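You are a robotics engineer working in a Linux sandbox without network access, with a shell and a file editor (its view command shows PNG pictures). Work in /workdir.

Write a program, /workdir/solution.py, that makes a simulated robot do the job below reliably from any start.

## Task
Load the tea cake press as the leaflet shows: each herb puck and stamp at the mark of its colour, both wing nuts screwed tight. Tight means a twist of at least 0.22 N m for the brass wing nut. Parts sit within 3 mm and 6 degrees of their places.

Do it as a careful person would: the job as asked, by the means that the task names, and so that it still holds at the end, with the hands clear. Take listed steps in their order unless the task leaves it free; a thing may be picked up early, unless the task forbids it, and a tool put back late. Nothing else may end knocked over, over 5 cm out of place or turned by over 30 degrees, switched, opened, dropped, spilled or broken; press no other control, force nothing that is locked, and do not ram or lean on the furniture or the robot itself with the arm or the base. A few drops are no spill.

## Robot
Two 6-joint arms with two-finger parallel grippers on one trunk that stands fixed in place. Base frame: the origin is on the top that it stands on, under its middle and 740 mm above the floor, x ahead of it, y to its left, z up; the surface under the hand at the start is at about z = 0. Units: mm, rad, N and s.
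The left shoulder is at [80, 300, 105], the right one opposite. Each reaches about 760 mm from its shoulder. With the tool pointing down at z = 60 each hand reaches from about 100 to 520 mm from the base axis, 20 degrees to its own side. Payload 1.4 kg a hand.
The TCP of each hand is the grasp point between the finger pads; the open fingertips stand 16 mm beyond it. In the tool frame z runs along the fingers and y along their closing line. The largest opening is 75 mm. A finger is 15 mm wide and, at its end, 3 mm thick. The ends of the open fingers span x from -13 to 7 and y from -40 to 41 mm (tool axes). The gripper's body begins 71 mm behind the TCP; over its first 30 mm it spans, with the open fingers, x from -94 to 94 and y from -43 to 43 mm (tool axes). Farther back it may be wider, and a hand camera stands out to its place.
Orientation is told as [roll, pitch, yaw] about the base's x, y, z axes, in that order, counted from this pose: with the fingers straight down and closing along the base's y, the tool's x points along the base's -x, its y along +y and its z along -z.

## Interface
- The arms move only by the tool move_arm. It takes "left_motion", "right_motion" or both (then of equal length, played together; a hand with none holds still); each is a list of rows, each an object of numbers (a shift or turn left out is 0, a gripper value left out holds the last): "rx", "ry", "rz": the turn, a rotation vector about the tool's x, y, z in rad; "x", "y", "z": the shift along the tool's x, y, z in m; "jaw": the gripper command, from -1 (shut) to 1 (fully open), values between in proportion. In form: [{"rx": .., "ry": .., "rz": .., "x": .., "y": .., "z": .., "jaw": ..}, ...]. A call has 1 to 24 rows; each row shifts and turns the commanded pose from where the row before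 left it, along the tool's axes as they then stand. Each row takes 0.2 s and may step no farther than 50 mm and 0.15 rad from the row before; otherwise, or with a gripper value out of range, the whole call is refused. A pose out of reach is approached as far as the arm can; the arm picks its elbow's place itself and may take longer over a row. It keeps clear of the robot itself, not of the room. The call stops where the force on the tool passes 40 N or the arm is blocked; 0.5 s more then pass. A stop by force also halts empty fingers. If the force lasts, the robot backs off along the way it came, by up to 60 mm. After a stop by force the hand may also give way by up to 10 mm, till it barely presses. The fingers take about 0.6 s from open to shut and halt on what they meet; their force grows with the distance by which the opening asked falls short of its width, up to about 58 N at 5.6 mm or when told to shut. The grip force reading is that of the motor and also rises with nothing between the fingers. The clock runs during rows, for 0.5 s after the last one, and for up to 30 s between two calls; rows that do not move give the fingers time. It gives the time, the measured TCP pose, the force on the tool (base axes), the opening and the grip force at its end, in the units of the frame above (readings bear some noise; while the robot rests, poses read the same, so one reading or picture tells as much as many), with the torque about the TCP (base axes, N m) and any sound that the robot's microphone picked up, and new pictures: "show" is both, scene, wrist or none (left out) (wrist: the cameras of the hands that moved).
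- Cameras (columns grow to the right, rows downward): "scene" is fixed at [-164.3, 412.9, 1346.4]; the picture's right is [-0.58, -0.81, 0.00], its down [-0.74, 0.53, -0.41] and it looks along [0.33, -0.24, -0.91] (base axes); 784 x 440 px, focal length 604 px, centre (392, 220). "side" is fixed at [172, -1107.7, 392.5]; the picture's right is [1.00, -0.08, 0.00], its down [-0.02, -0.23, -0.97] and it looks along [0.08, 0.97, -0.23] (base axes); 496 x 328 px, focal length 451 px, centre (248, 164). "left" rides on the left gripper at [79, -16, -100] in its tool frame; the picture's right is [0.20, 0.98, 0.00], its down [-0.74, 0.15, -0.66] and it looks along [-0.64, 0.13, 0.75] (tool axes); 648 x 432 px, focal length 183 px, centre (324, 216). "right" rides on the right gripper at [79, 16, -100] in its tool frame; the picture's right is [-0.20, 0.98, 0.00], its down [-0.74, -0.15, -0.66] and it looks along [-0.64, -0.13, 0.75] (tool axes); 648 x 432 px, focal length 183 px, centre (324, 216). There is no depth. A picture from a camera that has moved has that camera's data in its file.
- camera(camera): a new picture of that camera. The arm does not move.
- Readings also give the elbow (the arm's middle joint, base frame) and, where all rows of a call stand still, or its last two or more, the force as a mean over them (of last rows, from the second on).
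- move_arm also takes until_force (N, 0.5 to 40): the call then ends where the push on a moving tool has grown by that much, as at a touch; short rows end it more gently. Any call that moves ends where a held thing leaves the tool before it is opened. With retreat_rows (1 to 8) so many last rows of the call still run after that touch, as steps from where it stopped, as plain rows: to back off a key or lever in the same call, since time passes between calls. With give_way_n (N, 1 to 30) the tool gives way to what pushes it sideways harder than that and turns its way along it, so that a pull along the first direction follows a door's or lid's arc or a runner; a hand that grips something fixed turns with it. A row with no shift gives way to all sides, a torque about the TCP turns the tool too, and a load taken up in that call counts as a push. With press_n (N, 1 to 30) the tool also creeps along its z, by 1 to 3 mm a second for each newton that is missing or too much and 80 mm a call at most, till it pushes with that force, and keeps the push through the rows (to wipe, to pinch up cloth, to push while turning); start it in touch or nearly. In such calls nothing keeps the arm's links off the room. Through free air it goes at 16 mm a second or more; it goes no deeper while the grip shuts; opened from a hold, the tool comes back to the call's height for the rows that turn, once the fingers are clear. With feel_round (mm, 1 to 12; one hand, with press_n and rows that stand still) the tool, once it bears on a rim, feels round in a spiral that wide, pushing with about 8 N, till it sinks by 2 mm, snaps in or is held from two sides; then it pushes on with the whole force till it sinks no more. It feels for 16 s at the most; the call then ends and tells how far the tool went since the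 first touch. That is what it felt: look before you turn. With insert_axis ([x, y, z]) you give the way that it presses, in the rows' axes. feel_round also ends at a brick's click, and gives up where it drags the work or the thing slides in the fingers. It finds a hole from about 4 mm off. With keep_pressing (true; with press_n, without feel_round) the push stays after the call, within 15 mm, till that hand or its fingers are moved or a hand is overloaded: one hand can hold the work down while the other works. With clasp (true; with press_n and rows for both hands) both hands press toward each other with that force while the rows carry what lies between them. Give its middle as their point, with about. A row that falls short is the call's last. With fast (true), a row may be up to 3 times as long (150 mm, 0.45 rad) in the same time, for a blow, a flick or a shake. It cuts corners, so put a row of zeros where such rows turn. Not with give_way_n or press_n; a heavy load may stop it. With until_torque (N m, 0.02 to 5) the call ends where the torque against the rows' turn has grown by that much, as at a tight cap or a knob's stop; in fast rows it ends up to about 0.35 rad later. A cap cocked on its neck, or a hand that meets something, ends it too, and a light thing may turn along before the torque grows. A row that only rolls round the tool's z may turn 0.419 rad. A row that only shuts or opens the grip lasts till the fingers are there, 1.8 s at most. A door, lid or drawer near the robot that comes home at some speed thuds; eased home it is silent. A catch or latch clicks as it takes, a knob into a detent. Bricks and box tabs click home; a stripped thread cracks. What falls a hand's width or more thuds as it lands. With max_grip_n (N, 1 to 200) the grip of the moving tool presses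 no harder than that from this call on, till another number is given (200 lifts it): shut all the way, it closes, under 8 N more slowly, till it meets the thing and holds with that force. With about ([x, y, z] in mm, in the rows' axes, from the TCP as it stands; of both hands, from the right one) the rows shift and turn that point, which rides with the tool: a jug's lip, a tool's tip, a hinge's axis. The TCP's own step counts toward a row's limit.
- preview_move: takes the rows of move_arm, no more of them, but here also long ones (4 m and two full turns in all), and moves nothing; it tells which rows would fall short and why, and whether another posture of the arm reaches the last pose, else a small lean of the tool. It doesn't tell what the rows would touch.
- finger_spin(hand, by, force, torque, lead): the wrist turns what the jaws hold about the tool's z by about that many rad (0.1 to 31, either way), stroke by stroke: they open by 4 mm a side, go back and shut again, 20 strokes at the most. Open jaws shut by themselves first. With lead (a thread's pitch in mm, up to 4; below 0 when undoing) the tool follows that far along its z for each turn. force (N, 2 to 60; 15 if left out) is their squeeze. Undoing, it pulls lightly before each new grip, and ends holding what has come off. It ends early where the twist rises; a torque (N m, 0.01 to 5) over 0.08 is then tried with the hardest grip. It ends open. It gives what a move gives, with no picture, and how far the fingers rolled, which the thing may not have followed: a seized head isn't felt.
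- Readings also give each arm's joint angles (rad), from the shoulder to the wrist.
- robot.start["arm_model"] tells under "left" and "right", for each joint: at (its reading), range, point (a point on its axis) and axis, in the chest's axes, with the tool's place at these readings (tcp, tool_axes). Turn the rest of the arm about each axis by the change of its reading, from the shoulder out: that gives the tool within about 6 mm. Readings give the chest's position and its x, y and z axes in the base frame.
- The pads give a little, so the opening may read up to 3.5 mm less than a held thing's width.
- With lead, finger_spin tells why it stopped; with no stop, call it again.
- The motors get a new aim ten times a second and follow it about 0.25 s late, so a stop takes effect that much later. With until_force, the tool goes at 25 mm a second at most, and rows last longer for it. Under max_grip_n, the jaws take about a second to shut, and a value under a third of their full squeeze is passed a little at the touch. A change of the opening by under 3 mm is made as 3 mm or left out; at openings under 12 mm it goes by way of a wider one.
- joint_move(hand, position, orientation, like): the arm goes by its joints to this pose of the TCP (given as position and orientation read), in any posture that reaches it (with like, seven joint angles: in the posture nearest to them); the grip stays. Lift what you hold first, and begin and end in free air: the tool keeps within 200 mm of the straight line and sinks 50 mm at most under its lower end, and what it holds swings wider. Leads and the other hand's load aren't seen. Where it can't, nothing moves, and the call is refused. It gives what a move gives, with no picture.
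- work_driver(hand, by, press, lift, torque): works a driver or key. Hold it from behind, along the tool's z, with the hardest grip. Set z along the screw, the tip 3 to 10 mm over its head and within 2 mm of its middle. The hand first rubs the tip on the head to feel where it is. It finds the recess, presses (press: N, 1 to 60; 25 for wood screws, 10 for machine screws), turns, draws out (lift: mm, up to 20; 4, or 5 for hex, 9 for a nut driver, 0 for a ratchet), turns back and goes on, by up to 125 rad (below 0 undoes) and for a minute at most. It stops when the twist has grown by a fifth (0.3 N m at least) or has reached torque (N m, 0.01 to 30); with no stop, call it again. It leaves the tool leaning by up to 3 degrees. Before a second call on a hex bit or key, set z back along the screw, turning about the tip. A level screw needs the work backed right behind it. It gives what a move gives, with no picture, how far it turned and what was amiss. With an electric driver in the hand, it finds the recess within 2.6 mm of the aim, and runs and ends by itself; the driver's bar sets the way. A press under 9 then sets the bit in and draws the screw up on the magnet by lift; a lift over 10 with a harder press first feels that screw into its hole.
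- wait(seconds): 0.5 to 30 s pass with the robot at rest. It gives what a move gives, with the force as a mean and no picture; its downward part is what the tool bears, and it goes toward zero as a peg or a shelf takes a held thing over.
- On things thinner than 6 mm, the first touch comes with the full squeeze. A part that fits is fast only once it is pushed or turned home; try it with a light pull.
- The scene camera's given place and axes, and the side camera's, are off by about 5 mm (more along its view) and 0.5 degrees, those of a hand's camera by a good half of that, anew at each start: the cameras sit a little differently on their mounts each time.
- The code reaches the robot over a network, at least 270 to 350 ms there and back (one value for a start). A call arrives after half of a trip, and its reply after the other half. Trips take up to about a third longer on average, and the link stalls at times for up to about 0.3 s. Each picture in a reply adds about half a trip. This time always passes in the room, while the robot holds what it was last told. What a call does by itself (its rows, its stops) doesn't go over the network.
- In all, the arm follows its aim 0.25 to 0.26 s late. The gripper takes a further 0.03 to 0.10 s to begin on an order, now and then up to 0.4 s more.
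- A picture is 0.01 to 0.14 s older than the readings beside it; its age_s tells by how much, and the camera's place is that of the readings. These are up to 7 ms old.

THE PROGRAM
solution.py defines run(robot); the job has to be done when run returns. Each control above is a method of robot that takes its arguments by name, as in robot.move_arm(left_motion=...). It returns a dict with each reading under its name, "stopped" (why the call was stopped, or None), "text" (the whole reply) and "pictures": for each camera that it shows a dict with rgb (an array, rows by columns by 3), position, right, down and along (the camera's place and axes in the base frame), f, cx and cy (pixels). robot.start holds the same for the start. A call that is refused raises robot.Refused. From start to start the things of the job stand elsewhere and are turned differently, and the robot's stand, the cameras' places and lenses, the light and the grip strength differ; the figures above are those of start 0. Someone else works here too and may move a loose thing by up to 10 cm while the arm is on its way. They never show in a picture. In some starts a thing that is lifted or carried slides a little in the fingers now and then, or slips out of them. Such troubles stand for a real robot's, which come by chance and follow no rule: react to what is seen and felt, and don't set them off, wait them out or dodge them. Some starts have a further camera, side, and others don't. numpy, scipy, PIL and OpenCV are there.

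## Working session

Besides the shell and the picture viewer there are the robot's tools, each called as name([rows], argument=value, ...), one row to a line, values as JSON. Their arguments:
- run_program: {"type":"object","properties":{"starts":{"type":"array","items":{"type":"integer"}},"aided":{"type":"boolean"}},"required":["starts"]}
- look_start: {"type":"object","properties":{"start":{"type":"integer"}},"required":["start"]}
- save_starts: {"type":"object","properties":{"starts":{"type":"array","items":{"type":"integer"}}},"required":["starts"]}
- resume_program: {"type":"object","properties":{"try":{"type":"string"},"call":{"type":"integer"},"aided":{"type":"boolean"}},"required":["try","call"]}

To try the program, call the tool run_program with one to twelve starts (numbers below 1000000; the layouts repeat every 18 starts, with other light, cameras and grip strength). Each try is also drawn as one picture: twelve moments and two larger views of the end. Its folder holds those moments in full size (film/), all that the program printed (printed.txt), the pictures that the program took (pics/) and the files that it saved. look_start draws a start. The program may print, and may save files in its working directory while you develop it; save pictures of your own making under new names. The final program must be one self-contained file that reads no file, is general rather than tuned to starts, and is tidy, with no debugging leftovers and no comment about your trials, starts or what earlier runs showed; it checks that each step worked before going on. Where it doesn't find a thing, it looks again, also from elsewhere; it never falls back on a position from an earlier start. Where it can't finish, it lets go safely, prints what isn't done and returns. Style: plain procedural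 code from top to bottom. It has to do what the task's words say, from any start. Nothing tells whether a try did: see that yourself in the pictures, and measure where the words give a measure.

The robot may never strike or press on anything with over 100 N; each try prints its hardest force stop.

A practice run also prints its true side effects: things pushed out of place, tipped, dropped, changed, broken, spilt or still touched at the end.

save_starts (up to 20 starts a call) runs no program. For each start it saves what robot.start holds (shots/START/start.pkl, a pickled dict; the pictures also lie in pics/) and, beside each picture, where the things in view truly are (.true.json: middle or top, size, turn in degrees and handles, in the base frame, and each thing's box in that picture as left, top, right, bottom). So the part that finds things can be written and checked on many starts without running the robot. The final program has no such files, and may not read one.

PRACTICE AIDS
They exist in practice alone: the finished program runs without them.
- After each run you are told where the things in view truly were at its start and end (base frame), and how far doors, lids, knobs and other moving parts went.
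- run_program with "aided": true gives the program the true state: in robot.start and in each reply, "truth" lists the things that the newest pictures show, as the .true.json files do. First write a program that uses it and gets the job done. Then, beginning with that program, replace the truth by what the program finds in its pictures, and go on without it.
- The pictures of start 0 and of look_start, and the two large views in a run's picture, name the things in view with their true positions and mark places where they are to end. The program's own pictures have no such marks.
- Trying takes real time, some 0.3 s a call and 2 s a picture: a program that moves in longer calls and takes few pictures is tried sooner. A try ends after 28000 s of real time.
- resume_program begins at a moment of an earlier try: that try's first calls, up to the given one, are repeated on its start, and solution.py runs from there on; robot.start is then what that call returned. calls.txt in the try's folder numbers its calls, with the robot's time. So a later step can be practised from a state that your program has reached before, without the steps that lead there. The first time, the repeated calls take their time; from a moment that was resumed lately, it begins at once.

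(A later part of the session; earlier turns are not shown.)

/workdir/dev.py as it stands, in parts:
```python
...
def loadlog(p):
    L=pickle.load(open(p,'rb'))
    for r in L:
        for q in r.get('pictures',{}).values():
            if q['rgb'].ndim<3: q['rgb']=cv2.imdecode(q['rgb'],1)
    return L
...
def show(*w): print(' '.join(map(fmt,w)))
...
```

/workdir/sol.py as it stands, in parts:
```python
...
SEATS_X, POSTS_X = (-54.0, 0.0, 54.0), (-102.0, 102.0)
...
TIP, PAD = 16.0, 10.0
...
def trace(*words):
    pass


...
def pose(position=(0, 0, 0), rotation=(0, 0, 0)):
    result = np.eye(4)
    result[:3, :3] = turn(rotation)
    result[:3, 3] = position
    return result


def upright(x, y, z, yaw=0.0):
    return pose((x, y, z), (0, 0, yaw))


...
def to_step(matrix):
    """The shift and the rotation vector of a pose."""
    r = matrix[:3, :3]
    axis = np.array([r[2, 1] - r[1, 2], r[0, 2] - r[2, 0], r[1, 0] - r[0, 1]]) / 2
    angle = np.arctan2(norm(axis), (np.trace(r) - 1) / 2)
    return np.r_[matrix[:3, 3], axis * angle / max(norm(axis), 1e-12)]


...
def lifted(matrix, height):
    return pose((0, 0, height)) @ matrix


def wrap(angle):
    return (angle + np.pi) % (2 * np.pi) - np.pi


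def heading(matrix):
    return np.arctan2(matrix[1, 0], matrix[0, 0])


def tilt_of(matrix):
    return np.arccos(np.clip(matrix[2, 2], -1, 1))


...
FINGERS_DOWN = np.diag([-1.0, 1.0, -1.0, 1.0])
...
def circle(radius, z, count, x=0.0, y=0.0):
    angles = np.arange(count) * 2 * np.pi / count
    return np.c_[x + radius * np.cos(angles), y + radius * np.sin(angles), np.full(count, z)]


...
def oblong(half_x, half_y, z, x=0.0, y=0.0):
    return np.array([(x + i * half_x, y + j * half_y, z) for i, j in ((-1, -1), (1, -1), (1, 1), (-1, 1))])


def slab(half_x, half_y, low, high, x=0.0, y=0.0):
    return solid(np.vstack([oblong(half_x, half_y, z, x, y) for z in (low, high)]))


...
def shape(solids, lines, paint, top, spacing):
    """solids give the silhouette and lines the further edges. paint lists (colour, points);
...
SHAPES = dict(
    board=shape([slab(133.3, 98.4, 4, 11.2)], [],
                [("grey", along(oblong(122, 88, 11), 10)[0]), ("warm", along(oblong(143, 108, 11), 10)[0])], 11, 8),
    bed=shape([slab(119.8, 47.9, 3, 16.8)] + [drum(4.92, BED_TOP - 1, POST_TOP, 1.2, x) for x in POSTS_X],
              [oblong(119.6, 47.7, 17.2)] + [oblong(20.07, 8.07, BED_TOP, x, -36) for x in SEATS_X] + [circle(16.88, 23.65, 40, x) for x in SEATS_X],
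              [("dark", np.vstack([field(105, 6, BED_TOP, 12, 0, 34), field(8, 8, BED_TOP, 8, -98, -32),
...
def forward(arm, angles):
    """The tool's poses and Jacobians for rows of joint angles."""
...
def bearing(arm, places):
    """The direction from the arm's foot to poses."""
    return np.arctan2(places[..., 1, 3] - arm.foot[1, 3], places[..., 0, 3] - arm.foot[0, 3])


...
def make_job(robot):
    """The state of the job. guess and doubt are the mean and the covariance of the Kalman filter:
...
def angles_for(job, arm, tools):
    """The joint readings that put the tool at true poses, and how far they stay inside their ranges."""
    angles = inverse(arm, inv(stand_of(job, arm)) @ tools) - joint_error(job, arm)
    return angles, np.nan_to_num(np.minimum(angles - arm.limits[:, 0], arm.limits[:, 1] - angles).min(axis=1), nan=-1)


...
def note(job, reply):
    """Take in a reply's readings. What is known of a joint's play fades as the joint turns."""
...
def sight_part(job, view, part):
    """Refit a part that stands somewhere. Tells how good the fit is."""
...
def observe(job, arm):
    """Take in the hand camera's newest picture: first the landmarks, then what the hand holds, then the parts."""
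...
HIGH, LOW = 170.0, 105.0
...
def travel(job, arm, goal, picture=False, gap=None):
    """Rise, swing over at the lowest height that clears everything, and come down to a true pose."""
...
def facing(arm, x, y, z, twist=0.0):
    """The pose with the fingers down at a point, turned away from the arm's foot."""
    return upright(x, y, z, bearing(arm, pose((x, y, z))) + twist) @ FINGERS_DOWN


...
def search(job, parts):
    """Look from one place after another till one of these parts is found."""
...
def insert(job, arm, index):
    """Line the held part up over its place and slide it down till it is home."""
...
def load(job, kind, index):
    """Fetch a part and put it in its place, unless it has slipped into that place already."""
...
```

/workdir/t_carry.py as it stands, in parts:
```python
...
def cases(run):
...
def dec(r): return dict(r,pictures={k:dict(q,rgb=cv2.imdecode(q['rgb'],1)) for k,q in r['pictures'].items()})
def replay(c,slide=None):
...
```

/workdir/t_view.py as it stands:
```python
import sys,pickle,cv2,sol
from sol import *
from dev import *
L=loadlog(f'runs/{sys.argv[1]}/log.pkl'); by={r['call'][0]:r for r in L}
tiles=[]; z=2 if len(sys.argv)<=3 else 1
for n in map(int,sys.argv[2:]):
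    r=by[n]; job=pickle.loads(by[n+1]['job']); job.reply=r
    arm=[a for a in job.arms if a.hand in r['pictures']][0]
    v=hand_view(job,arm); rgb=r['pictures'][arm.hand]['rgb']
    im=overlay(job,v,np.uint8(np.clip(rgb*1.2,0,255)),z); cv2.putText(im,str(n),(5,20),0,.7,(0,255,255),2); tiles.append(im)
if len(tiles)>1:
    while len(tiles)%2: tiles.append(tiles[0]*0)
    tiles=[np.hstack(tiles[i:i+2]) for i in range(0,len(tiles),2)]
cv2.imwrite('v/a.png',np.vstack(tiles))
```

```bash
cd /workdir; awk '$1>=280 && $1<=294' runs/022_start41/trace.txt | cut -c1-170 | grep -v "landmark b" | head -40; python t_crop.py 022_start41:285:b 022_start41:286:b 022_start41:286:n 022_start41:293:b 022_start41:198:b 022_start41:198:n; grep -B12 MISHAP runs/022_start37/trace.txt | grep "part nut\|MISHAP\|candidate nut";  grep -B8 "MISHAP the ring" runs/022_start41/trace.txt | grep "part ring\|MISHAP\|candidate"
```

```text
280 > move_arm left 2 {'fast': True} [335.2 62.7 124.6] F [-1.4 0.2 -0.8] Mz 0.05 gap 60.40 0.10 
280 TRUTH collar [-101.9 0.5 92.0] tilt 0 yaw 20.00
280 TRUTH nut [-101.9 0.5 106.0] tilt 0 yaw -110.00
280 nut 0.51 [0.5 0.8 0.2 | -0.1 -0.0 0.8] [-101.8 -0.2 106.8] 12.46
280 STEP screwing on nut 2 660.80
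281 > move_arm left 23  [246.0 342.8 171.8] F [1.1 -0.6 -0.6] Mz 0.01 gap 60.40 0.10 
282 > move_arm right 17  [186.3 -19.9 168.7] F [1.7 1.9 0.8] Mz 0.03 gap 74.50 0.00 
282 candidate nut None 0.67 1.00 1.00 [220.5 -24.0 -0.0] True True 1.00
282 plans [np.float64(4.3), np.float64(3.1)]
283 > move_arm right 16  [254.2 -346.8 171.4] F [0.5 0.3 0.8] Mz 0.02 gap 74.50 0.00 
284 > move_arm left 24  [245.2 2.0 151.3] F [-1.9 3.8 -1.9] Mz 0.03 gap 38.50 0.00 
285 > move_arm left 5  [229.7 -15.9 67.7] F [-0.7 0.6 0.4] Mz 0.00 gap 38.50 0.00 
285 part nut None 0.43 1.00 1.00 [0.1 -0.7 -0.0 | -0.5 0.4 -0.0]
286 > move_arm left 2  [228.9 -17.0 49.1] F [1.4 -1.6 -0.1] Mz -0.03 gap 38.50 0.10 
286 part nut None 0.27 1.00 1.00 [-0.1 0.2 0.2 | 0.3 0.7 -0.1]
286 candidate nut None 0.28 1.00 1.00 [220.8 -24.5 -0.2] True True 1.00
286 MISHAP the nut is not where it was
287 > move_arm left 3  [228.8 -14.7 107.1] F [-0.6 1.6 -2.3] Mz 0.00 gap 38.50 0.10 
288 > move_arm left 23  [246.5 343.0 175.3] F [2.3 0.4 1.6] Mz -0.03 gap 38.50 0.00 
289 > move_arm right 17  [188.0 -22.1 170.4] F [-1.1 -1.8 -1.3] Mz 0.00 gap 74.50 0.10 
289 candidate nut None 0.62 1.00 1.00 [220.5 -24.5 -0.1] True True 1.00
289 plans [np.float64(5.0), np.float64(3.1)]
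290 > move_arm right 16  [254.3 -347.0 171.4] F [2.6 -0.9 1.7] Mz -0.05 gap 74.50 0.00 
291 > move_arm left 24  [244.7 -1.7 134.6] F [0.7 -1.7 0.7] Mz 0.00 gap 38.50 0.10 
292 > move_arm left 5  [229.4 -17.1 70.9] F [0.1 -1.6 0.0] Mz 0.01 gap 38.50 0.10 
292 part nut None 0.43 0.99 1.00 [0.4 -0.2 0.2 | -0.5 -0.3 1.6]
293 > move_arm left 2  [228.3 -18.9 51.7] F [-0.4 0.5 1.3] Mz 0.00 gap 38.50 0.00 
293 part nut None 0.24 1.00 1.00 [-0.0 -0.2 -0.2 | -0.2 -0.6 0.2]
293 candidate nut None 0.23 1.00 1.00 [221.1 -24.3 -0.0] True True 1.00
293 MISHAP the nut is not where it was
294 > move_arm left 3  [229.1 -19.1 109.3] F [0.2 3.0 -1.4] Mz 0.00 gap 38.50 0.10 
151 part nut None 0.00 0.00 1.00 [-0.4 -2.2 -0.0 | 0.1 -0.0 0.0]
151 candidate nut None 0.75 1.00 1.00 [323.8 -174.1 8.0] True True 1.00
151 MISHAP the nut is not where it was
155 part nut None 0.01 0.00 1.00 [2.2 -1.0 -0.1 | -0.1 0.1 1.5]
155 part nut None 0.76 1.00 0.86 [-0.2 -0.8 -0.1 | 0.1 -0.5 -0.6]
155 candidate nut None 0.72 1.00 0.97 [325.5 -145.8 7.6] True True 1.00
155 MISHAP the nut is not where it was
21 part ring None 0.20 1.00 1.00 [6.0 1.5 0.6 | -0.8 -0.2 1.2]
21 candidate ring None 0.71 1.00 1.00 [283.9 464.8 7.0] True True 1.00
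21 candidate ring None 0.26 1.00 0.90 [317.1 388.6 8.1] False True 1.00
21 MISHAP the ring is not where it was
23 part ring None 0.06 1.00 1.00 [1.2 0.3 0.2 | -0.0 0.1 0.4]
23 candidate ring None 0.70 1.00 1.00 [276.8 431.5 7.0] True True 1.00
23 candidate ring None 0.37 1.00 1.00 [272.0 431.0 8.9] False True 1.00
23 candidate ring None 0.22 1.00 0.90 [315.3 387.8 7.8] False True 1.00
23 MISHAP the ring is not where it was
```

View /workdir/v/a.png

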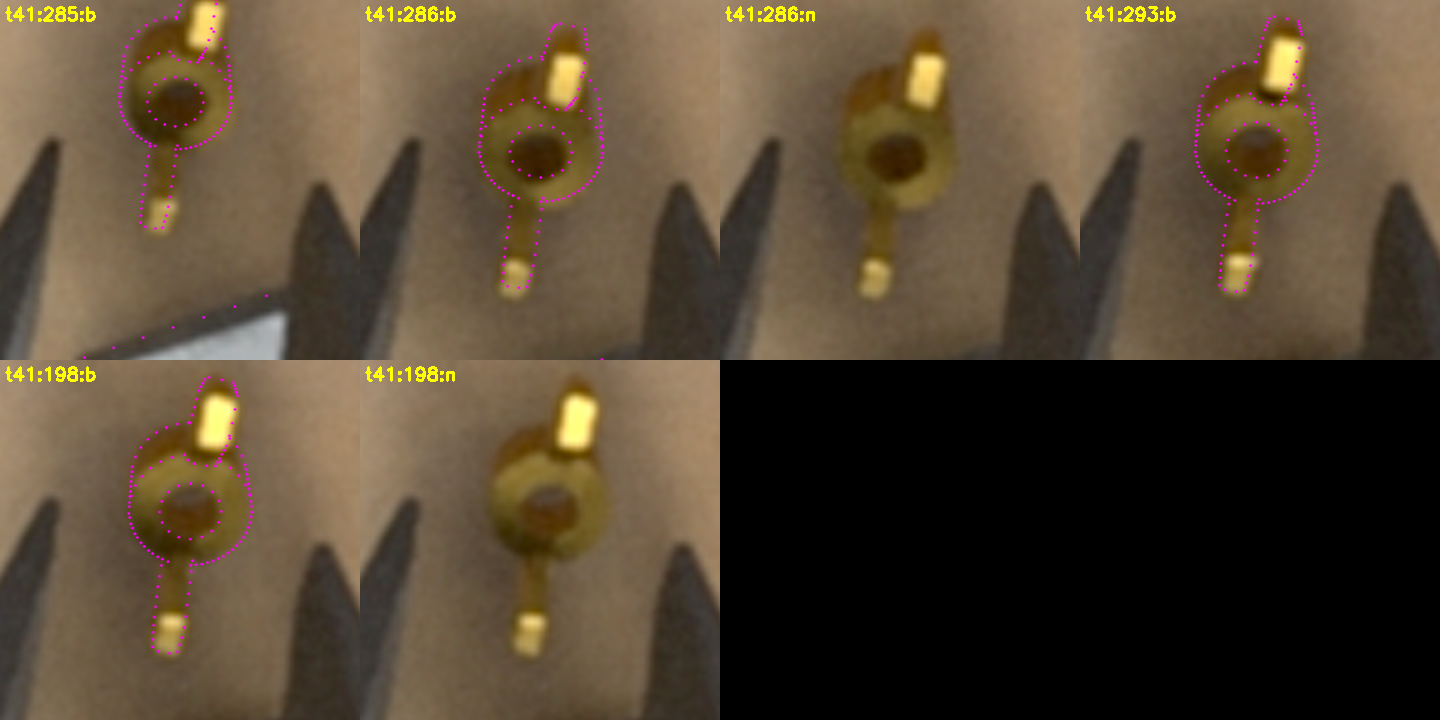

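```bash
cd /workdir; grep MISHAP runs/022_start40/trace.txt runs/022_start43/trace.txt; grep inserted runs/022_start40/trace.txt | tail -9; n=$(grep MISHAP runs/022_start43/trace.txt | cut -d' ' -f1); awk -v n=$n '$1>=n-8 && $1<=n+9' runs/022_start43/trace.txt | cut -c1-170 | grep -v "landmark b"; python t_view.py 022_start43 $((n-6)) $((n-5)) 
```

```text
runs/022_start40/trace.txt:185 MISHAP the nut did not go in
runs/022_start43/trace.txt:164 MISHAP the fingers missed the collar
162 inserted 0.96 -1.12
175 inserted 0.25 2.69
177 inserted 0.26 2.57
179 inserted 0.46 2.73
181 inserted 0.18 2.81
183 inserted 0.12 2.71
185 inserted 0.68 2.75
198 inserted 0.87 1.68
281 inserted 1.36 0.25
156 > move_arm left 23  [246.1 542.8 175.2] F [-0.3 0.0 -0.5] Mz -0.03 gap 75.00 0.10 
157 > move_arm right 13  [268.8 -133.9 170.9] F [-0.9 -0.2 -0.9] Mz -0.01 gap 75.00 0.10 
157 part nut None 0.65 0.71 1.00 [1.2 1.3 -0.3 | 0.9 0.1 -0.9]
157 candidate collar None 0.91 1.00 1.00 [257.1 -219.3 -0.5] True True 0.99
157 plans [np.float64(2.5), np.float64(inf)]
158 > move_arm right 12  [255.1 -343.5 171.6] F [-2.1 -0.1 -1.5] Mz -0.01 gap 75.00 0.00 
159 > move_arm left 24  [396.8 -111.3 124.2] F [4.5 -4.2 0.9] Mz 0.03 gap 40.10 0.00 
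160 > move_arm left 8  [259.3 -227.0 65.2] F [-1.5 3.9 0.0] Mz 0.01 gap 40.10 0.10 
160 part collar None 0.75 1.00 1.00 [0.3 -1.3 -0.8 | 0.7 1.2 -1.6]
160 part nut None 0.75 1.00 1.00 [-0.2 -1.0 0.0 | -0.6 0.2 0.0]
161 > move_arm left 2  [259.5 -230.7 63.2] F [-2.4 4.7 1.1] Mz 0.03 gap 40.10 0.00  left hand out of reach, approached as far as the arm can: row 1 (row 1: the arm would 
161 part collar None 0.81 1.00 1.00 [0.1 -0.2 -0.3 | 0.6 0.2 1.5]
161 part nut None 0.77 1.00 1.00 [0.1 -0.0 -0.1 | -0.1 -0.3 0.0]
162 > move_arm left 4  [259.9 -232.1 63.3] F [1.7 -5.1 1.4] Mz -0.01 gap 40.10 0.10  left hand out of reach, approached as far as the arm can: row 1 (row 1: the arm would
163 > move_arm left 1 {'max_grip_n': 50} [259.8 -231.4 62.5] F [-1.9 3.5 1.1] Mz -0.01 gap 0.80 0.10 
163 gripped collar 0.80 [-14.6 5.7 -32.6 | -0.5 -2.5 0.1]
164 > move_arm left 1  [259.9 -232.1 62.6] F [0.8 -2.9 3.2] Mz -0.01 gap 39.90 0.20 
164 MISHAP the fingers missed the collar
165 > move_arm left 3  [258.8 -225.6 119.9] F [-0.9 2.0 -2.0] Mz 0.04 gap 39.90 0.00 
165 plans [np.float64(inf), np.float64(inf)]
165 relay [170.0 24.0 0.0] 0.01 2.23
166 > move_arm left 22  [250.9 344.6 169.1] F [1.2 0.7 0.7] Mz 0.00 gap 39.90 0.10 
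167 > move_arm right 12  [262.0 -217.1 55.4] F [-0.5 0.0 1.3] Mz -0.01 gap 39.90 0.10 
167 part collar None 0.71 1.00 1.00 [-0.6 -0.3 -0.2 | 0.2 0.2 0.4]
167 part nut None 0.64 0.88 0.95 [-0.3 -0.8 0.0 | -0.3 0.8 -0.7]
168 > move_arm right 2  [263.6 -215.9 32.3] F [-0.9 -1.8 1.3] Mz 0.04 gap 39.90 0.20 
168 part collar None 0.47 1.00 1.00 [-0.1 -0.3 0.2 | 0.1 0.2 -0.1]
168 part nut None 0.60 0.88 0.88 [-0.2 -0.4 0.3 | -0.0 -0.1 -0.2]
169 > move_arm right 1  [261.1 -219.1 19.2] F [0.4 -0.3 5.3] Mz -0.01 gap 39.90 0.00 
170 > move_arm right 1  [261.0 -219.1 17.8] F [0.9 -0.9 7.8] Mz -0.09 gap 39.90 0.00 
171 > move_arm right 1  [261.0 -218.6 18.0] F [0.8 -2.4 6.2] Mz 0.01 gap 39.90 0.10 
172 > move_arm right 1  [261.3 -218.7 18.2] F [0.4 -0.3 1.0] Mz 0.04 gap 39.90 0.10 
173 > move_arm right 1 {'max_grip_n': 50} [266.1 -213.9 17.2] F [1.1 0.3 0.9] Mz -0.02 gap 20.40 46.70 
173 gripped collar 20.40 [-4.0 1.8 0.8 | -0.6 -1.4 0.2]Traceback (most recent call last):
  File "/workdir/t_view.py", line 8, in <module>
    arm=[a for a in job.arms if a.hand in r['pictures']][0]
        ~~~~~~~~~~~~~~~~~~~~~~~~~~~~~~~~~~~~~~~~~~~~~~~~^^^
IndexError: list index out of range
```

```bash
cd /workdir; python t_pickz.py '022*'; python t_carry.py '022*'; cat > t_att.py <<'E'
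import sys,glob,re
from collections import defaultdict
R=defaultdict(list)
for run in sorted(glob.glob('runs/'+sys.argv[1])):
    step=None; n=0; out=[]
    for l in open(run+'/trace.txt'):
        w=l.split()
        if len(w)>1 and w[1]=='STEP':
            if n: R[step].append(n)
            step=w[3] if w[2]=='placing' else 'nut'; n=0
        if len(w)>1 and w[1]=='inserted': n+=1
for k,v in R.items(): print(k,''.join(str(min(x,9)) for x in v))
E
python t_att.py '022*'
```

```text
ring 16 mean [-1.5  0.1  0.6 -0.5  0.3 32.7] sd [0.7 0.9 0.4 0.5 1.6 0.5]
puck 15 mean [-0.6  0.4  0.9 -0.9  0.3 23.8] sd [0.3 0.7 0.3 0.3 1.2 0.5]
stamp 18 mean [-1.2 -0.1  0.9 -0.6  3.3 35.5] sd [1.4 1.3 1.2 0.9 4.4 1. ]
beam 5 mean [ 0.2  0.6  3.1 -3.1  0.6 20.6] sd [1.3 0.2 0.4 0.3 0.9 0.4]
collar 9 mean [-0.7  0.5  1.3 -1.   3.3 18.9] sd [1.  0.9 0.5 0.3 0.9 0.4]
nut 10 mean [-0.5 -0.1 -0.   0.1  1.5 19.3] sd [1.2 1.6 1.  1.  0.9 0.5]
022_start37 beam left [0.7 1.1 -2.3 -0.5 123.0] [0.2 0.3 -2.3 -1.5 124.0]
022_start40 stamp left [-2.0 -0.8 -2.0 -0.1 118.0] [-2.2 -0.8 -2.0 -1.5 119.0] [-2.3 -1.1 -1.5 -1.7 120.0]
022_start40 beam left [1.8 -1.2 -3.1 -0.3 132.0] [1.8 -1.4 -2.1 -1.8 133.0] [1.3 -1.5 -2.1 -1.5 134.0]
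022_start41 beam left [-1.1 0.2 -2.9 -1.5 133.0] [-0.9 0.7 -3.4 -1.6 134.0]
022_start43 beam left [3.8 1.5 -1.0 -1.4 134.0] [3.3 1.1 -2.1 -2.8 135.0]
ring 16 xy med 0.68 rms 0.82 max 1.64 mean [-0.3 -0.0 0.1 0.1] sd [0.6 0.5 0.3 0.3]
puck 15 xy med 1.00 rms 1.15 max 1.77 mean [-0.5 0.0 -1.1 -1.5] sd [1.0 0.4 0.5 0.9]
stamp 15 xy med 0.85 rms 1.12 max 2.52 mean [-0.0 -0.1 -0.4 -2.9] sd [0.9 0.7 0.7 1.1]
beam 4 xy med 1.56 rms 2.08 max 3.47 mean [1.0 0.1 -2.5 -1.9] sd [1.5 1.0 0.6 0.5]
collar 8 xy med 1.04 rms 1.14 max 1.84 mean [-0.5 -0.2 0.7 -0.1] sd [0.9 0.4 0.7 0.4]
nut 9 xy med 1.04 rms 1.19 max 2.00 mean [-0.1 0.1 0.7 -0.6] sd [1.0 0.7 1.0 0.3]
ring 1111111111111111
puck 111111111111111
stamp 111111111111111
beam 1112
collar 11111111
nut 1171711
```

```bash
cd /workdir; grep -h "out of reach" runs/022_start*/trace.txt | sed 's/.*out of reach//' | sed 's/short by.*//' | sort | uniq -c; grep "out of reach" runs/022_start*/trace.txt | cut -d: -f1 | uniq -c; python - <<'E'
import pickle,numpy as np
np.set_printoptions(precision=2,suppress=True)
L=pickle.load(open('runs/022_start47/log.pkl','rb'))
print(L[0]['arm_model']['left'])
for r in L[:-1]:
    if 'robot\'s body' in r['text']: print(r['call'][0],r['left_position'],r['left_orientation'],r['left_joint angles'],r['left_elbow'])
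L=pickle.load(open('runs/022_start43/log.pkl','rb'))
for r in L[:-1]:
    if 'out of reach' in r['text']: print(r['call'][0],r['left_position'],r['left_orientation'],r['left_joint angles'],r['left_elbow'],[l for l in r['text'].split('\n') if 'reach' in l],r['right_position'],r['right_elbow'])
E
```

```text
      2 , approached as far as the arm can: row 1 (row 1: the arm would meet the other arm; 
     12 , approached as far as the arm can: row 1 (row 1: the arm would meet the robot's body; 
      2 runs/022_start43/trace.txt
     12 runs/022_start47/trace.txt
{'at': [0.00454, 0.43529, 0.0, 1.26798, 1.43641, 1.56853, 0.00576], 'range': [[-2.58309, 3.01942], [-1.53589, 2.05949], [0.0, 0.0], [0.03491, 3.05433], [-1.53589, 1.53589], [0.03491, 3.10669], [-2.05949, 2.05949]], 'point': [[60.0, 300.0, -40.9], [80.0, 299.9, 0.0], [80.0, 299.9, 0.0], [191.3, 299.4, 239.4], [442.1, 298.2, 266.5], [481.7, 298.1, 192.6], [442.3, 298.2, 157.2]], 'axis': [[0.0, 0.0, -1.0], [0.0046, 1.0, 0.0], [0.0, 0.0, 0.0], [0.0046, 1.0, 0.0], [0.0046, 1.0, 0.0], [1.0, -0.0046, 0.0018], [-0.0018, 0.0023, 1.0]], 'slides': [False, False, False, False, False, False, False], 'tcp': [398.5, 297.8, 26.2], 'tool_axes': [[-1.0, -0.0012, -0.0018], [-0.0012, 1.0, -0.0023], [0.0018, -0.0023, -1.0]]}
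17 [174.6, 299.6, 73.8] [-0.019, -0.012, -1.21] [0.283, -0.529, 0.0, 2.412, 1.267, 1.55, -0.927] [-49.1, 331.9, 333.0]
18 [175.1, 299.6, 73.4] [-0.018, -0.012, -1.207] [0.281, -0.527, 0.0, 2.414, 1.262, 1.55, -0.927] [-48.0, 331.0, 333.1]
23 [176.0, 298.7, 74.2] [-0.014, -0.007, -1.248] [0.304, -0.527, 0.0, 2.414, 1.264, 1.557, -0.944] [-47.9, 334.0, 332.9]
24 [175.9, 298.7, 74.1] [-0.014, -0.007, -1.248] [0.304, -0.527, 0.0, 2.414, 1.264, 1.557, -0.944] [-47.9, 334.0, 332.9]
30 [176.2, 299.2, 63.4] [-0.011, -0.005, -1.129] [0.278, -0.506, 0.0, 2.445, 1.208, 1.559, -0.853] [-43.9, 330.0, 336.0]
36 [179.7, 299.0, 70.3] [0.0, 0.011, 1.325] [-0.319, -0.527, 0.0, 2.429, 1.244, 1.562, 1.005] [-47.0, 264.9, 333.0]
37 [179.6, 298.9, 70.3] [0.002, 0.011, 1.325] [-0.319, -0.527, 0.0, 2.429, 1.246, 1.562, 1.005] [-47.0, 264.9, 333.0]
44 [176.1, 299.4, 63.4] [-0.017, -0.005, -1.108] [0.267, -0.501, 0.0, 2.442, 1.21, 1.555, -0.841] [-43.1, 328.0, 337.0]
50 [178.4, 300.6, 74.3] [0.0, 0.009, 1.349] [-0.337, -0.538, 0.0, 2.419, 1.265, 1.564, 1.012] [-49.1, 262.2, 332.0]
51 [178.3, 300.6, 74.2] [0.0, 0.009, 1.349] [-0.337, -0.538, 0.0, 2.419, 1.265, 1.564, 1.012] [-49.1, 262.2, 332.0]
57 [176.5, 300.1, 73.2] [-0.012, -0.003, -1.29] [0.305, -0.534, 0.0, 2.419, 1.264, 1.56, -0.986] [-48.8, 334.0, 332.3]
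58 [176.7, 299.7, 72.3] [-0.012, -0.003, -1.292] [0.307, -0.532, 0.0, 2.423, 1.26, 1.56, -0.984] [-48.8, 334.0, 332.3]
161 [259.5, -230.7, 63.2] [0.035, -0.47, -1.274] [1.218, 1.1, 0.0, 0.421, 1.15, 1.58, -0.051] [148.1, 60.9, 225.1] ['left hand out of reach, approached as far as the arm can: row 1 (row 1: the arm would meet the other arm; short by 20.0 mm and 0.035 rad)'] [255.7, -345.4, 171.4] [48.0, -296.9, 367.1]
162 [259.9, -232.1, 63.3] [0.035, -0.478, -1.274] [1.218, 1.096, 0.0, 0.429, 1.138, 1.58, -0.051] [148.0, 61.0, 226.0] ['left hand out of reach, approached as far as the arm can: row 1 (row 1: the arm would meet the other arm; short by 8.0 mm and 0.017 rad)'] [256.2, -346.3, 171.4] [48.0, -296.9, 367.1]
```

View /workdir/runs/022_start47/film.png

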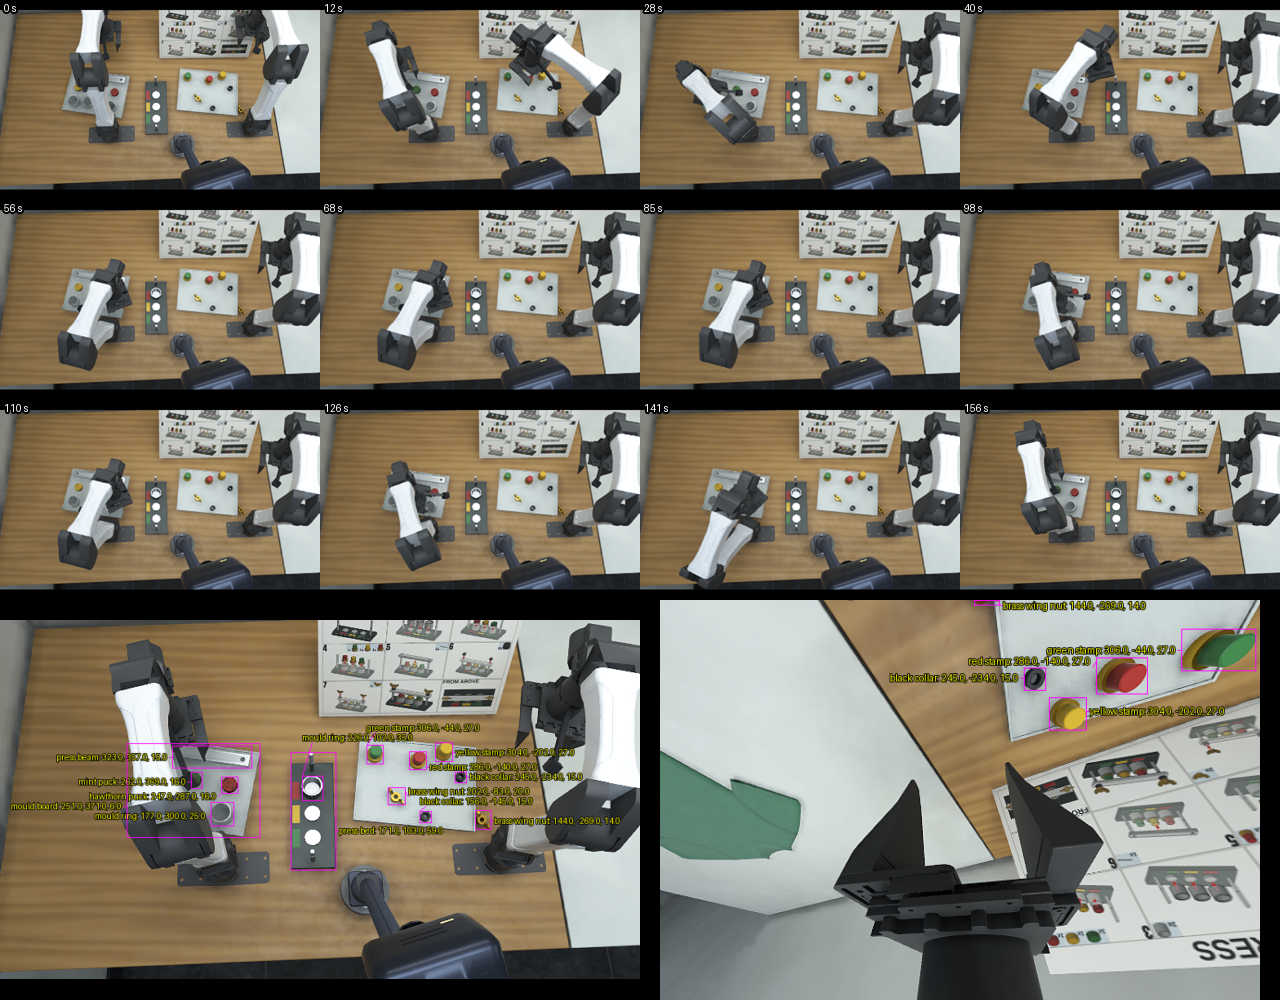

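```bash
cd /workdir; cat > solution.py <<'E'
import sys,pickle,re
sys.path.insert(0,'/workdir')
import sol
from sol import *
def run(robot):
    job=make_job(robot); out=[]
    for arm in job.arms: travel(job,arm,facing(arm,190,np.sign(arm.foot[1,3])*465,HIGH))
    rng=np.random.default_rng(0)
    def probe(arm,x,y,twist,pitch,roll,top,low,tag):
        goal=upright(x,y,low,bearing(arm,pose((x,y,0)))+twist)@pose(rotation=(roll,pitch,0))@FINGERS_DOWN
        # approach from outside horizontally (near foot) or from above
        b=bearing(arm,goal)
        if tag=='foot':
            tools=np.array([pose((d*np.cos(b),d*np.sin(b),0))@goal for d in np.arange(120,-1,-8)])
        else:
            c=np.array([x,y]); c=c/norm(c)
            tools=np.array([pose((d*c[0],d*c[1],0))@goal for d in np.arange(150,-1,-10)])
        ang,room=angles_for(job,arm,tools)
        ok=np.cumprod(room>0.01).astype(bool)
        if ok.sum()<3: return
        way=list(np.linspace(arm.angles,ang[0],7)[1:])+list(ang[ok][1:])
        T=[arm.read,*forward(arm,np.array(way))[0]]
        rows=[dict(zip(("x","y","z","rx","ry","rz"),(to_step(inv(a)@b_)/(1000,1000,1000,1,1,1)).tolist())) for a,b_ in zip(T,T[1:])]
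        t=robot.preview_move(**{arm.hand+'_motion':rows})['text']
        out.append((tag,arm.hand,np.array(way),t))
    arm=job.arms[0]
    for i in range(420):
        b=rng.uniform(-1.3,0.6); r=60
        probe(arm,60+r*np.cos(b),300+r*np.sin(b),rng.uniform(-2.0,2.0),rng.choice([0,0,rng.uniform(-.4,.4)]),rng.choice([0,0,rng.uniform(-.4,.4)]),0,rng.uniform(15,90),'foot')
    for i in range(260):
        b=rng.uniform(-0.6,1.5); r=50
        probe(arm,r*np.cos(b),r*np.sin(b),rng.uniform(-2.0,2.0),rng.choice([0,-0.24,rng.uniform(-.4,.1)]),0,0,rng.choice([rng.uniform(15,90),rng.uniform(110,170)]),'trunk')
    pickle.dump((out,job.arms),open('probe.pkl','wb')); print(len(out))
E
```

```text
(no output)
```

run_program(starts=[11], aided=true)

```text
start 11: the program ran to its end; ended at 269 s after 642 calls; force stops 0; side effects: none; picture: runs/023_start11/film.png
truly, at the start (base frame, mm): press bed middle [171.0, 103.0, 59.0], turned 179.0 degrees; mould ring middle [208.0, 464.0, 25.0], turned -101.0 degrees; hawthorn puck middle [247.0, 287.0, 16.0], turned -101.0 degrees; red stamp middle [286.0, -140.0, 27.0], turned -98.0 degrees; mould ring middle [202.0, 400.0, 25.0], turned 154.0 degrees; chrysanthemum puck middle [278.0, 450.0, 16.0], turned -101.0 degrees; yellow stamp middle [304.0, -202.0, 27.0], turned 108.0 degrees; mould ring middle [177.0, 300.0, 25.0], turned -101.0 degrees; mint puck middle [262.0, 369.0, 16.0], turned -101.0 degrees; green stamp middle [306.0, -44.0, 27.0], turned -18.0 degrees; press beam middle [323.0, 357.0, 15.0], turned -101.0 degrees; black collar middle [156.0, -145.0, 15.0], turned -50.0 degrees; black collar middle [245.0, -234.0, 15.0], turned -67.0 degrees; brass wing nut middle [202.0,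 -83.0, 20.0], turned -139.0 degrees; brass wing nut middle [144.0, -269.0, 14.0], turned 36.0 degrees; press leaflet middle [503.0, -133.0, 133.0], turned -91.0 degrees
truly, at the end (base frame, mm): press bed middle [171.0, 103.0, 59.0], turned 179.0 degrees; mould ring middle [208.0, 464.0, 25.0], turned -101.0 degrees; hawthorn puck middle [247.0, 287.0, 16.0], turned -101.0 degrees; red stamp middle [286.0, -140.0, 27.0], turned -98.0 degrees; mould ring middle [202.0, 400.0, 25.0], turned 154.0 degrees; chrysanthemum puck middle [278.0, 450.0, 16.0], turned -101.0 degrees; yellow stamp middle [304.0, -202.0, 27.0], turned 108.0 degrees; mould ring middle [177.0, 300.0, 25.0], turned -101.0 degrees; mint puck middle [262.0, 369.0, 16.0], turned -101.0 degrees; green stamp middle [306.0, -44.0, 27.0], turned -18.0 degrees; press beam middle [323.0, 357.0, 15.0], turned -101.0 degrees; black collar middle [156.0, -145.0, 15.0], turned -50.0 degrees; black collar middle [245.0, -234.0, 15.0], turned -67.0 degrees; brass wing nut middle [202.0, -83.0, 20.0], turned -139.0 degrees; brass wing nut middle [144.0, -269.0, 14.0], turned 36.0 degrees; mould board middle [251.0, 371.0, 6.0], turned -101.0 degrees
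640
```

```bash
cd /workdir; cat > t_probe.py <<'E'
import pickle,re
from sol import *
from dev import *
from collections import Counter
out,arms=pickle.load(open('runs/023_start11/probe.pkl','rb')); arm=arms[0]
print(Counter((o[0],re.sub(r'[\d.]+','#',o[3].split('\n')[0].split('(row')[-1].split(';')[0])) for o in out).most_common(12))
D=[]
for tag,h,way,t in out:
    m=re.search(r'\(row (\d+): ([^;]*); short by ([\d.]+) mm',t)
    T=forward(arm,way)[0]
    if not m: D.append((tag,None,way[-1],T[-1])); continue
    k=int(m[1])-1
    if k<6 or 'body' not in m[2]: continue
    L=norm(T[k,:3,3]-T[k-1,:3,3]); f=1-float(m[3])/L; q=way[k-1]+f*(way[k]-way[k-1])
    D.append((tag,'hit',q,forward(arm,q)[0][0]))
pickle.dump((D,arm),open('v/probe.pkl','wb'))
for tag in('foot','trunk'):
    R=[]
    for t,hit,q,T in D:
        if t!=tag: continue
        c=arm.foot[:2,3] if tag=='foot' else np.zeros(2)
        tw=np.degrees(wrap(heading(T)+np.pi-bearing(arm,T))); tilt=np.degrees(tilt_of(T@FINGERS_DOWN))
        if tilt<3: R.append((tw,T[2,3],norm(T[:2,3]-c),hit is not None))
    R=np.array(R); print(tag,len(R),R[:,3].mean())
    for lo in range(-120,120,20):
        s=R[(R[:,0]>=lo)&(R[:,0]<lo+20)]; s=s[np.argsort(s[:,1])]
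        print(lo,' '.join('%d:%d%s'%(z,r,'' if h else '*') for _,z,r,h in s))
E
python t_probe.py
```

```text
[(('foot', " #: the arm would meet the robot's body"), 418), (('trunk', " #: the arm would meet the robot's body"), 194), (('trunk', 'every row is in reach'), 26), (('foot', 'every row is in reach'), 2)]
foot 202 1.0
-120 26:174 31:140 37:164 38:141 45:136 59:142 60:136 64:145 84:124 87:128 87:129
-100 16:168 19:165 20:156 22:128 35:132 40:129 42:132 47:129 49:130 50:131 61:143 63:127 63:126 69:125 72:123 73:124
-80 18:119 18:126 28:128 35:130 35:124 39:129 55:123 57:122 61:121 65:119 65:123 70:122 71:123 73:119 73:136 77:119 81:117 83:115 87:113
-60 17:135 18:115 21:122 26:126 28:155 28:119 35:145 41:145 49:107 49:109 63:124 70:134 74:104 80:103 82:104 83:108
-40 17:150 25:151 25:153 27:156 30:158 30:150 33:155 37:156 38:157 42:142 42:153 52:151 54:151 55:144 56:129 63:131 67:138 77:126 78:106 79:106 80:123
-20 15:164 16:164 18:164 24:163 27:162 32:162 33:161 34:161 36:164 39:158 40:158 40:162 43:162 51:158 56:152 63:147 63:147 64:144 65:149 71:137 73:139 83:124
0 16:129 20:160 22:128 38:131 46:121 46:120 52:118 57:147 62:113 65:94 65:137 66:140 72:111 75:109 85:114 87:72
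20 23:86 26:115 29:90 37:110 41:96 41:94 43:94 45:92 54:91 58:94 58:88 70:74 72:97
40 16:98 16:119 17:103 24:115 35:116 48:111 59:127 61:116 64:109 64:115 65:102 76:101 87:108
60 19:148 21:120 21:121 23:127 24:130 25:128 26:130 27:120 28:129 29:127 29:124 36:131 44:127 50:130 50:123 55:115 57:129 58:122 66:116 66:122 72:118 74:116 80:114 81:115 81:120 83:119 83:119
80 21:130 39:131 45:132 47:139 49:132 54:133 57:133 68:126 72:123 75:126 84:120
100 20:137 26:135 29:140 31:137 32:150 34:159 36:160 46:143 60:136 66:137 67:136 74:136 74:134 79:129 81:130 84:123 89:123
trunk 71 0.971830985915493
-120 
-100 61:105 68:100 70:105 71:117 78:107 131:81 131:95
-80 28:121 40:141 42:145 131:111 144:87 152:86 153:92
-60 79:104 80:91 110:81 116:108 138:88 156:79 157:82
-40 45:101 82:119 125:86 143:84 149:96 149:101 149:89 164:91
-20 120:59 137:131 142:105
0 17:106 33:75 56:104 85:78 87:121 136:69
20 19:106 26:104 52:101 77:114 112:49* 124:68 127:60 129:83 130:55
40 37:106 75:55 77:70
60 16:104 31:98 49:92 67:93 67:77 117:81 136:67 140:60 141:66 143:63 149:63 164:49*
80 42:83 55:85 69:94 86:90 139:58 147:69 148:68
100 131:77 142:78
```

```bash
cd /workdir; python - <<'E'
import pickle,cv2,numpy as np
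from dev import *
L=loadlog('runs/022_start47/log.pkl')
for t in L[0]['truth']:
    if 'nut' in t['name'] or 'board' in t['name']: print({k:v for k,v in t.items() if k!='box'})
s=L[0]['pictures']['scene']['rgb']
b=[t for t in L[0]['truth'] if 'nut' in t['name']][-1]
tiles=[]
for r in L[:6]:
    if 'right' in r['pictures']: tiles.append(r['pictures']['right']['rgb'][:,:,::-1])
cv2.imwrite('v/a.png',np.hstack(tiles[:2]))
E
grep -h "nut" runs/022_start47/trace.txt | head
```

```text
{'name': 'brass wing nut', 'centre': [202.0, -83.0, 20.0], 'size': [48.0, 19.0, 24.0], 'yaw': -139.0, 'tilt': 0, 'foot_top_z': [8.0, 32.0]}
{'name': 'brass wing nut', 'centre': [144.0, -269.0, 14.0], 'size': [48.0, 19.0, 24.0], 'yaw': 36.0, 'tilt': 16, 'foot_top_z': [-4.0, 32.0]}
1 candidate nut None 0.26 1.00 1.00 [275.3 455.5 8.8] False True 0.76
1 candidate nut None 0.25 1.00 1.00 [280.8 444.2 8.7] False True 0.75
2 candidate nut None 0.70 0.86 1.00 [205.0 -84.1 6.8] True True 1.00
```

View /workdir/v/a.png

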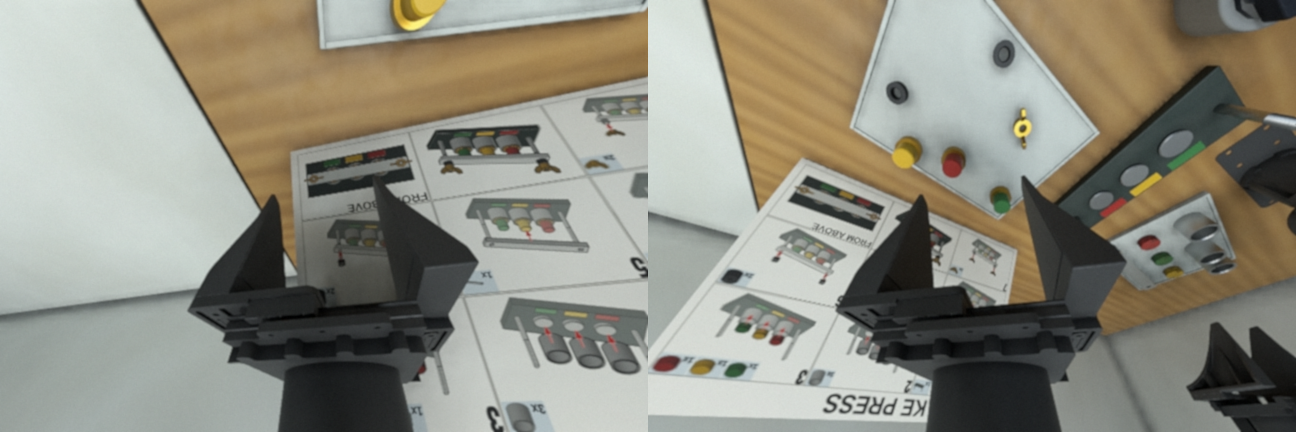

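```bash
cd /workdir; cat > solution.py <<'E'
import sys,pickle,re
sys.path.insert(0,'/workdir')
import sol
from sol import *
def run(robot):
    job=make_job(robot); out=[]
    for arm in job.arms: travel(job,arm,facing(arm,190,np.sign(arm.foot[1,3])*465,HIGH))
    arm=job.arms[1]
    def test(tool):
        ang,room=angles_for(job,arm,np.array([lifted(tool,h) for h in (110,80,50,25,0)]))
        if room[2:].min()<0.03: return 'j'
        ang=ang[room>0.01]
        way=list(np.linspace(arm.angles,ang[0],7)[1:])+list(ang[1:])
        T=[arm.read,*forward(arm,np.array(way))[0]]
        rows=[dict(zip(("x","y","z","rx","ry","rz"),(to_step(inv(a)@b_)/(1000,1000,1000,1,1,1)).tolist())) for a,b_ in zip(T,T[1:])]
        t=robot.preview_move(**{arm.hand+'_motion':rows})['text']
        return 'b' if 'body' in t else 'O' if 'every row' in t else '?'
    for roll in (0,-0.25,0.25):
      print('roll',roll)
      for pitch in (0,0.15,0.3,0.45,0.6):
        print(pitch,''.join(test(upright(144,-269,0,np.radians(36+d))@pose((0,0,9.5),(roll,0,0))@pose(rotation=(0,pitch,0))@FINGERS_DOWN@pose((0,0,-PAD))) for d in range(-130,101,10)))
E
```

```text
(no output)
```

run_program(starts=[11], aided=true)

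```text
start 11: the program ran to its end; ended at 154 s after 362 calls; force stops 0; side effects: none; picture: runs/024_start11/film.png
truly, at the start (base frame, mm): press bed middle [171.0, 103.0, 59.0], turned 179.0 degrees; mould ring middle [208.0, 464.0, 25.0], turned -101.0 degrees; hawthorn puck middle [247.0, 287.0, 16.0], turned -101.0 degrees; red stamp middle [286.0, -140.0, 27.0], turned -98.0 degrees; mould ring middle [202.0, 400.0, 25.0], turned 154.0 degrees; chrysanthemum puck middle [278.0, 450.0, 16.0], turned -101.0 degrees; yellow stamp middle [304.0, -202.0, 27.0], turned 108.0 degrees; mould ring middle [177.0, 300.0, 25.0], turned -101.0 degrees; mint puck middle [262.0, 369.0, 16.0], turned -101.0 degrees; green stamp middle [306.0, -44.0, 27.0], turned -18.0 degrees; press beam middle [323.0, 357.0, 15.0], turned -101.0 degrees; black collar middle [156.0, -145.0, 15.0], turned -50.0 degrees; black collar middle [245.0, -234.0, 15.0], turned -67.0 degrees; brass wing nut middle [202.0, -83.0, 20.0], turned -139.0 degrees; brass wing nut middle [144.0, -269.0, 14.0], turned 36.0 degrees; press leaflet middle [503.0, -133.0, 133.0], turned -91.0 degrees
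truly, at the end (base frame, mm): press bed middle [171.0, 103.0, 59.0], turned 179.0 degrees; mould ring middle [208.0, 464.0, 25.0], turned -101.0 degrees; hawthorn puck middle [247.0, 287.0, 16.0], turned -101.0 degrees; red stamp middle [286.0, -140.0, 27.0], turned -98.0 degrees; mould ring middle [202.0, 400.0, 25.0], turned 154.0 degrees; chrysanthemum puck middle [278.0, 450.0, 16.0], turned -101.0 degrees; yellow stamp middle [304.0, -202.0, 27.0], turned 108.0 degrees; mould ring middle [177.0, 300.0, 25.0], turned -101.0 degrees; mint puck middle [262.0, 369.0, 16.0], turned -101.0 degrees; green stamp middle [306.0, -44.0, 27.0], turned -18.0 degrees; press beam middle [323.0, 357.0, 15.0], turned -101.0 degrees; black collar middle [156.0, -145.0, 15.0], turned -50.0 degrees; black collar middle [245.0, -234.0, 15.0], turned -67.0 degrees; brass wing nut middle [202.0, -83.0, 20.0], turned -139.0 degrees; brass wing nut middle [144.0, -269.0, 14.0], turned 36.0 degrees; mould board middle [251.0, 371.0, 6.0], turned -101.0 degrees
roll 0
0 bbbbbbbbObbbbbbbbbbbbbbb
0.15 bbbbbbbbObbbbbbbbbbbbbbb
0.3 bbbbbbbbOObbbbbbbbbbbbbb
0.45 bbbbbbbbOOObbbbbbbbbbbbb
0.6 bbbbbbbbOOOOObbbbbbbbbbb
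roll -0.25
0 bbbbbbbbOObbbbbbbbbbbbbb
0.15 bbbbbbbbOOObbbbbbbbbbbbb
0.3 bbbbbbbbOOOObbbbbbbbbbbb
0.45 bbbbbbbbOOOOObbbbbbbbbbb
0.6 bbbbbbOOOOOOOObbbbbbbbbb
roll 0.25
0 bbbbbbbbbbbbbbbbbbbbbbbb
0.15 bbbbbbbbbbbbbbbbbbbbbbbb
0.3 bbbbbbbbbbbbbbbbbbbbbbbb
0.45 bbbbbbbbbbbbbbbObbbbbbbb
0.6 bbbbbbbbbbbOOOOOOObbbbbb
```

```bash
cd /workdir; cat > t_beam.py <<'E'
import t_carry,sol,glob,pickle
from t_carry import *
C=[c for run in sorted(glob.glob('runs/017*')+glob.glob('runs/022*')) for c in cases(run[5:]) if c['kind']=='beam']
for W,top,hole,low in ((13.6,13.2,5.5,.5),(13.3,12.9,5.5,.5),(13.3,None,5.5,.5),(13.2,13.1,5.4,0),(13.0,13.0,5.5,0),(13.6,12.6,5.5,.5)):
    sol.SHAPES['beam']=shape([slab(117.3,W,low,13.7)],[circle(hole,14,24,x) for x in POSTS_X]+([oblong(117,top,14)] if top else []),SHAPES['beam'].paint,14,3.5)
    Z=[];M=[]
    for c in C:
        job=pickle.loads(c['job']); arm=job.arms[c['hand']=='right']; part=job.parts[c['index']]
        for r in c['pre']:
            note(job,dec(r))
            if r['pictures']: v=observe(job,arm)
        Z.append([part.place[2,3]-8,np.degrees(tilt_of(part.place)),sight_part(job,v,part)])
    E=np.array([replay(c)[-1] for c in C]); Z=np.array(Z)
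    show(W,top,hole,low,'pick',Z.mean(0),Z.std(0),'hover',E[:,:4].mean(0),E[:,:4].std(0))
E
python t_beam.py
```

```text
13.60 13.20 5.50 0.50 pick [-3.2 2.1 0.7] [0.4 0.8 0.0] hover [0.3 0.0 -2.9 -1.2] [1.4 1.0 1.1 1.1]
13.30 12.90 5.50 0.50 pick [-1.2 2.5 0.7] [0.3 0.8 0.0] hover [2.2 0.3 -1.1 -0.9] [2.8 1.0 1.2 1.1]
13.30 None 5.50 0.50 pick [-3.6 2.2 0.8] [1.2 0.3 0.0] hover [0.2 -0.2 -3.3 -0.9] [1.0 1.1 1.4 1.3]
13.20 13.10 5.40 0 pick [-2.5 2.3 0.7] [0.7 0.6 0.0] hover [2.7 -0.1 -2.2 -0.0] [3.7 1.0 1.4 1.1]
13.00 13.00 5.50 0 pick [-1.7 2.0 0.7] [0.8 0.5 0.0] hover [3.2 0.0 -1.4 -0.1] [4.1 1.0 1.4 1.1]
13.60 12.60 5.50 0.50 pick [-0.1 0.9 0.7] [0.1 0.1 0.0] hover [0.1 0.5 -0.1 0.2] [1.4 1.0 0.9 0.8]
```

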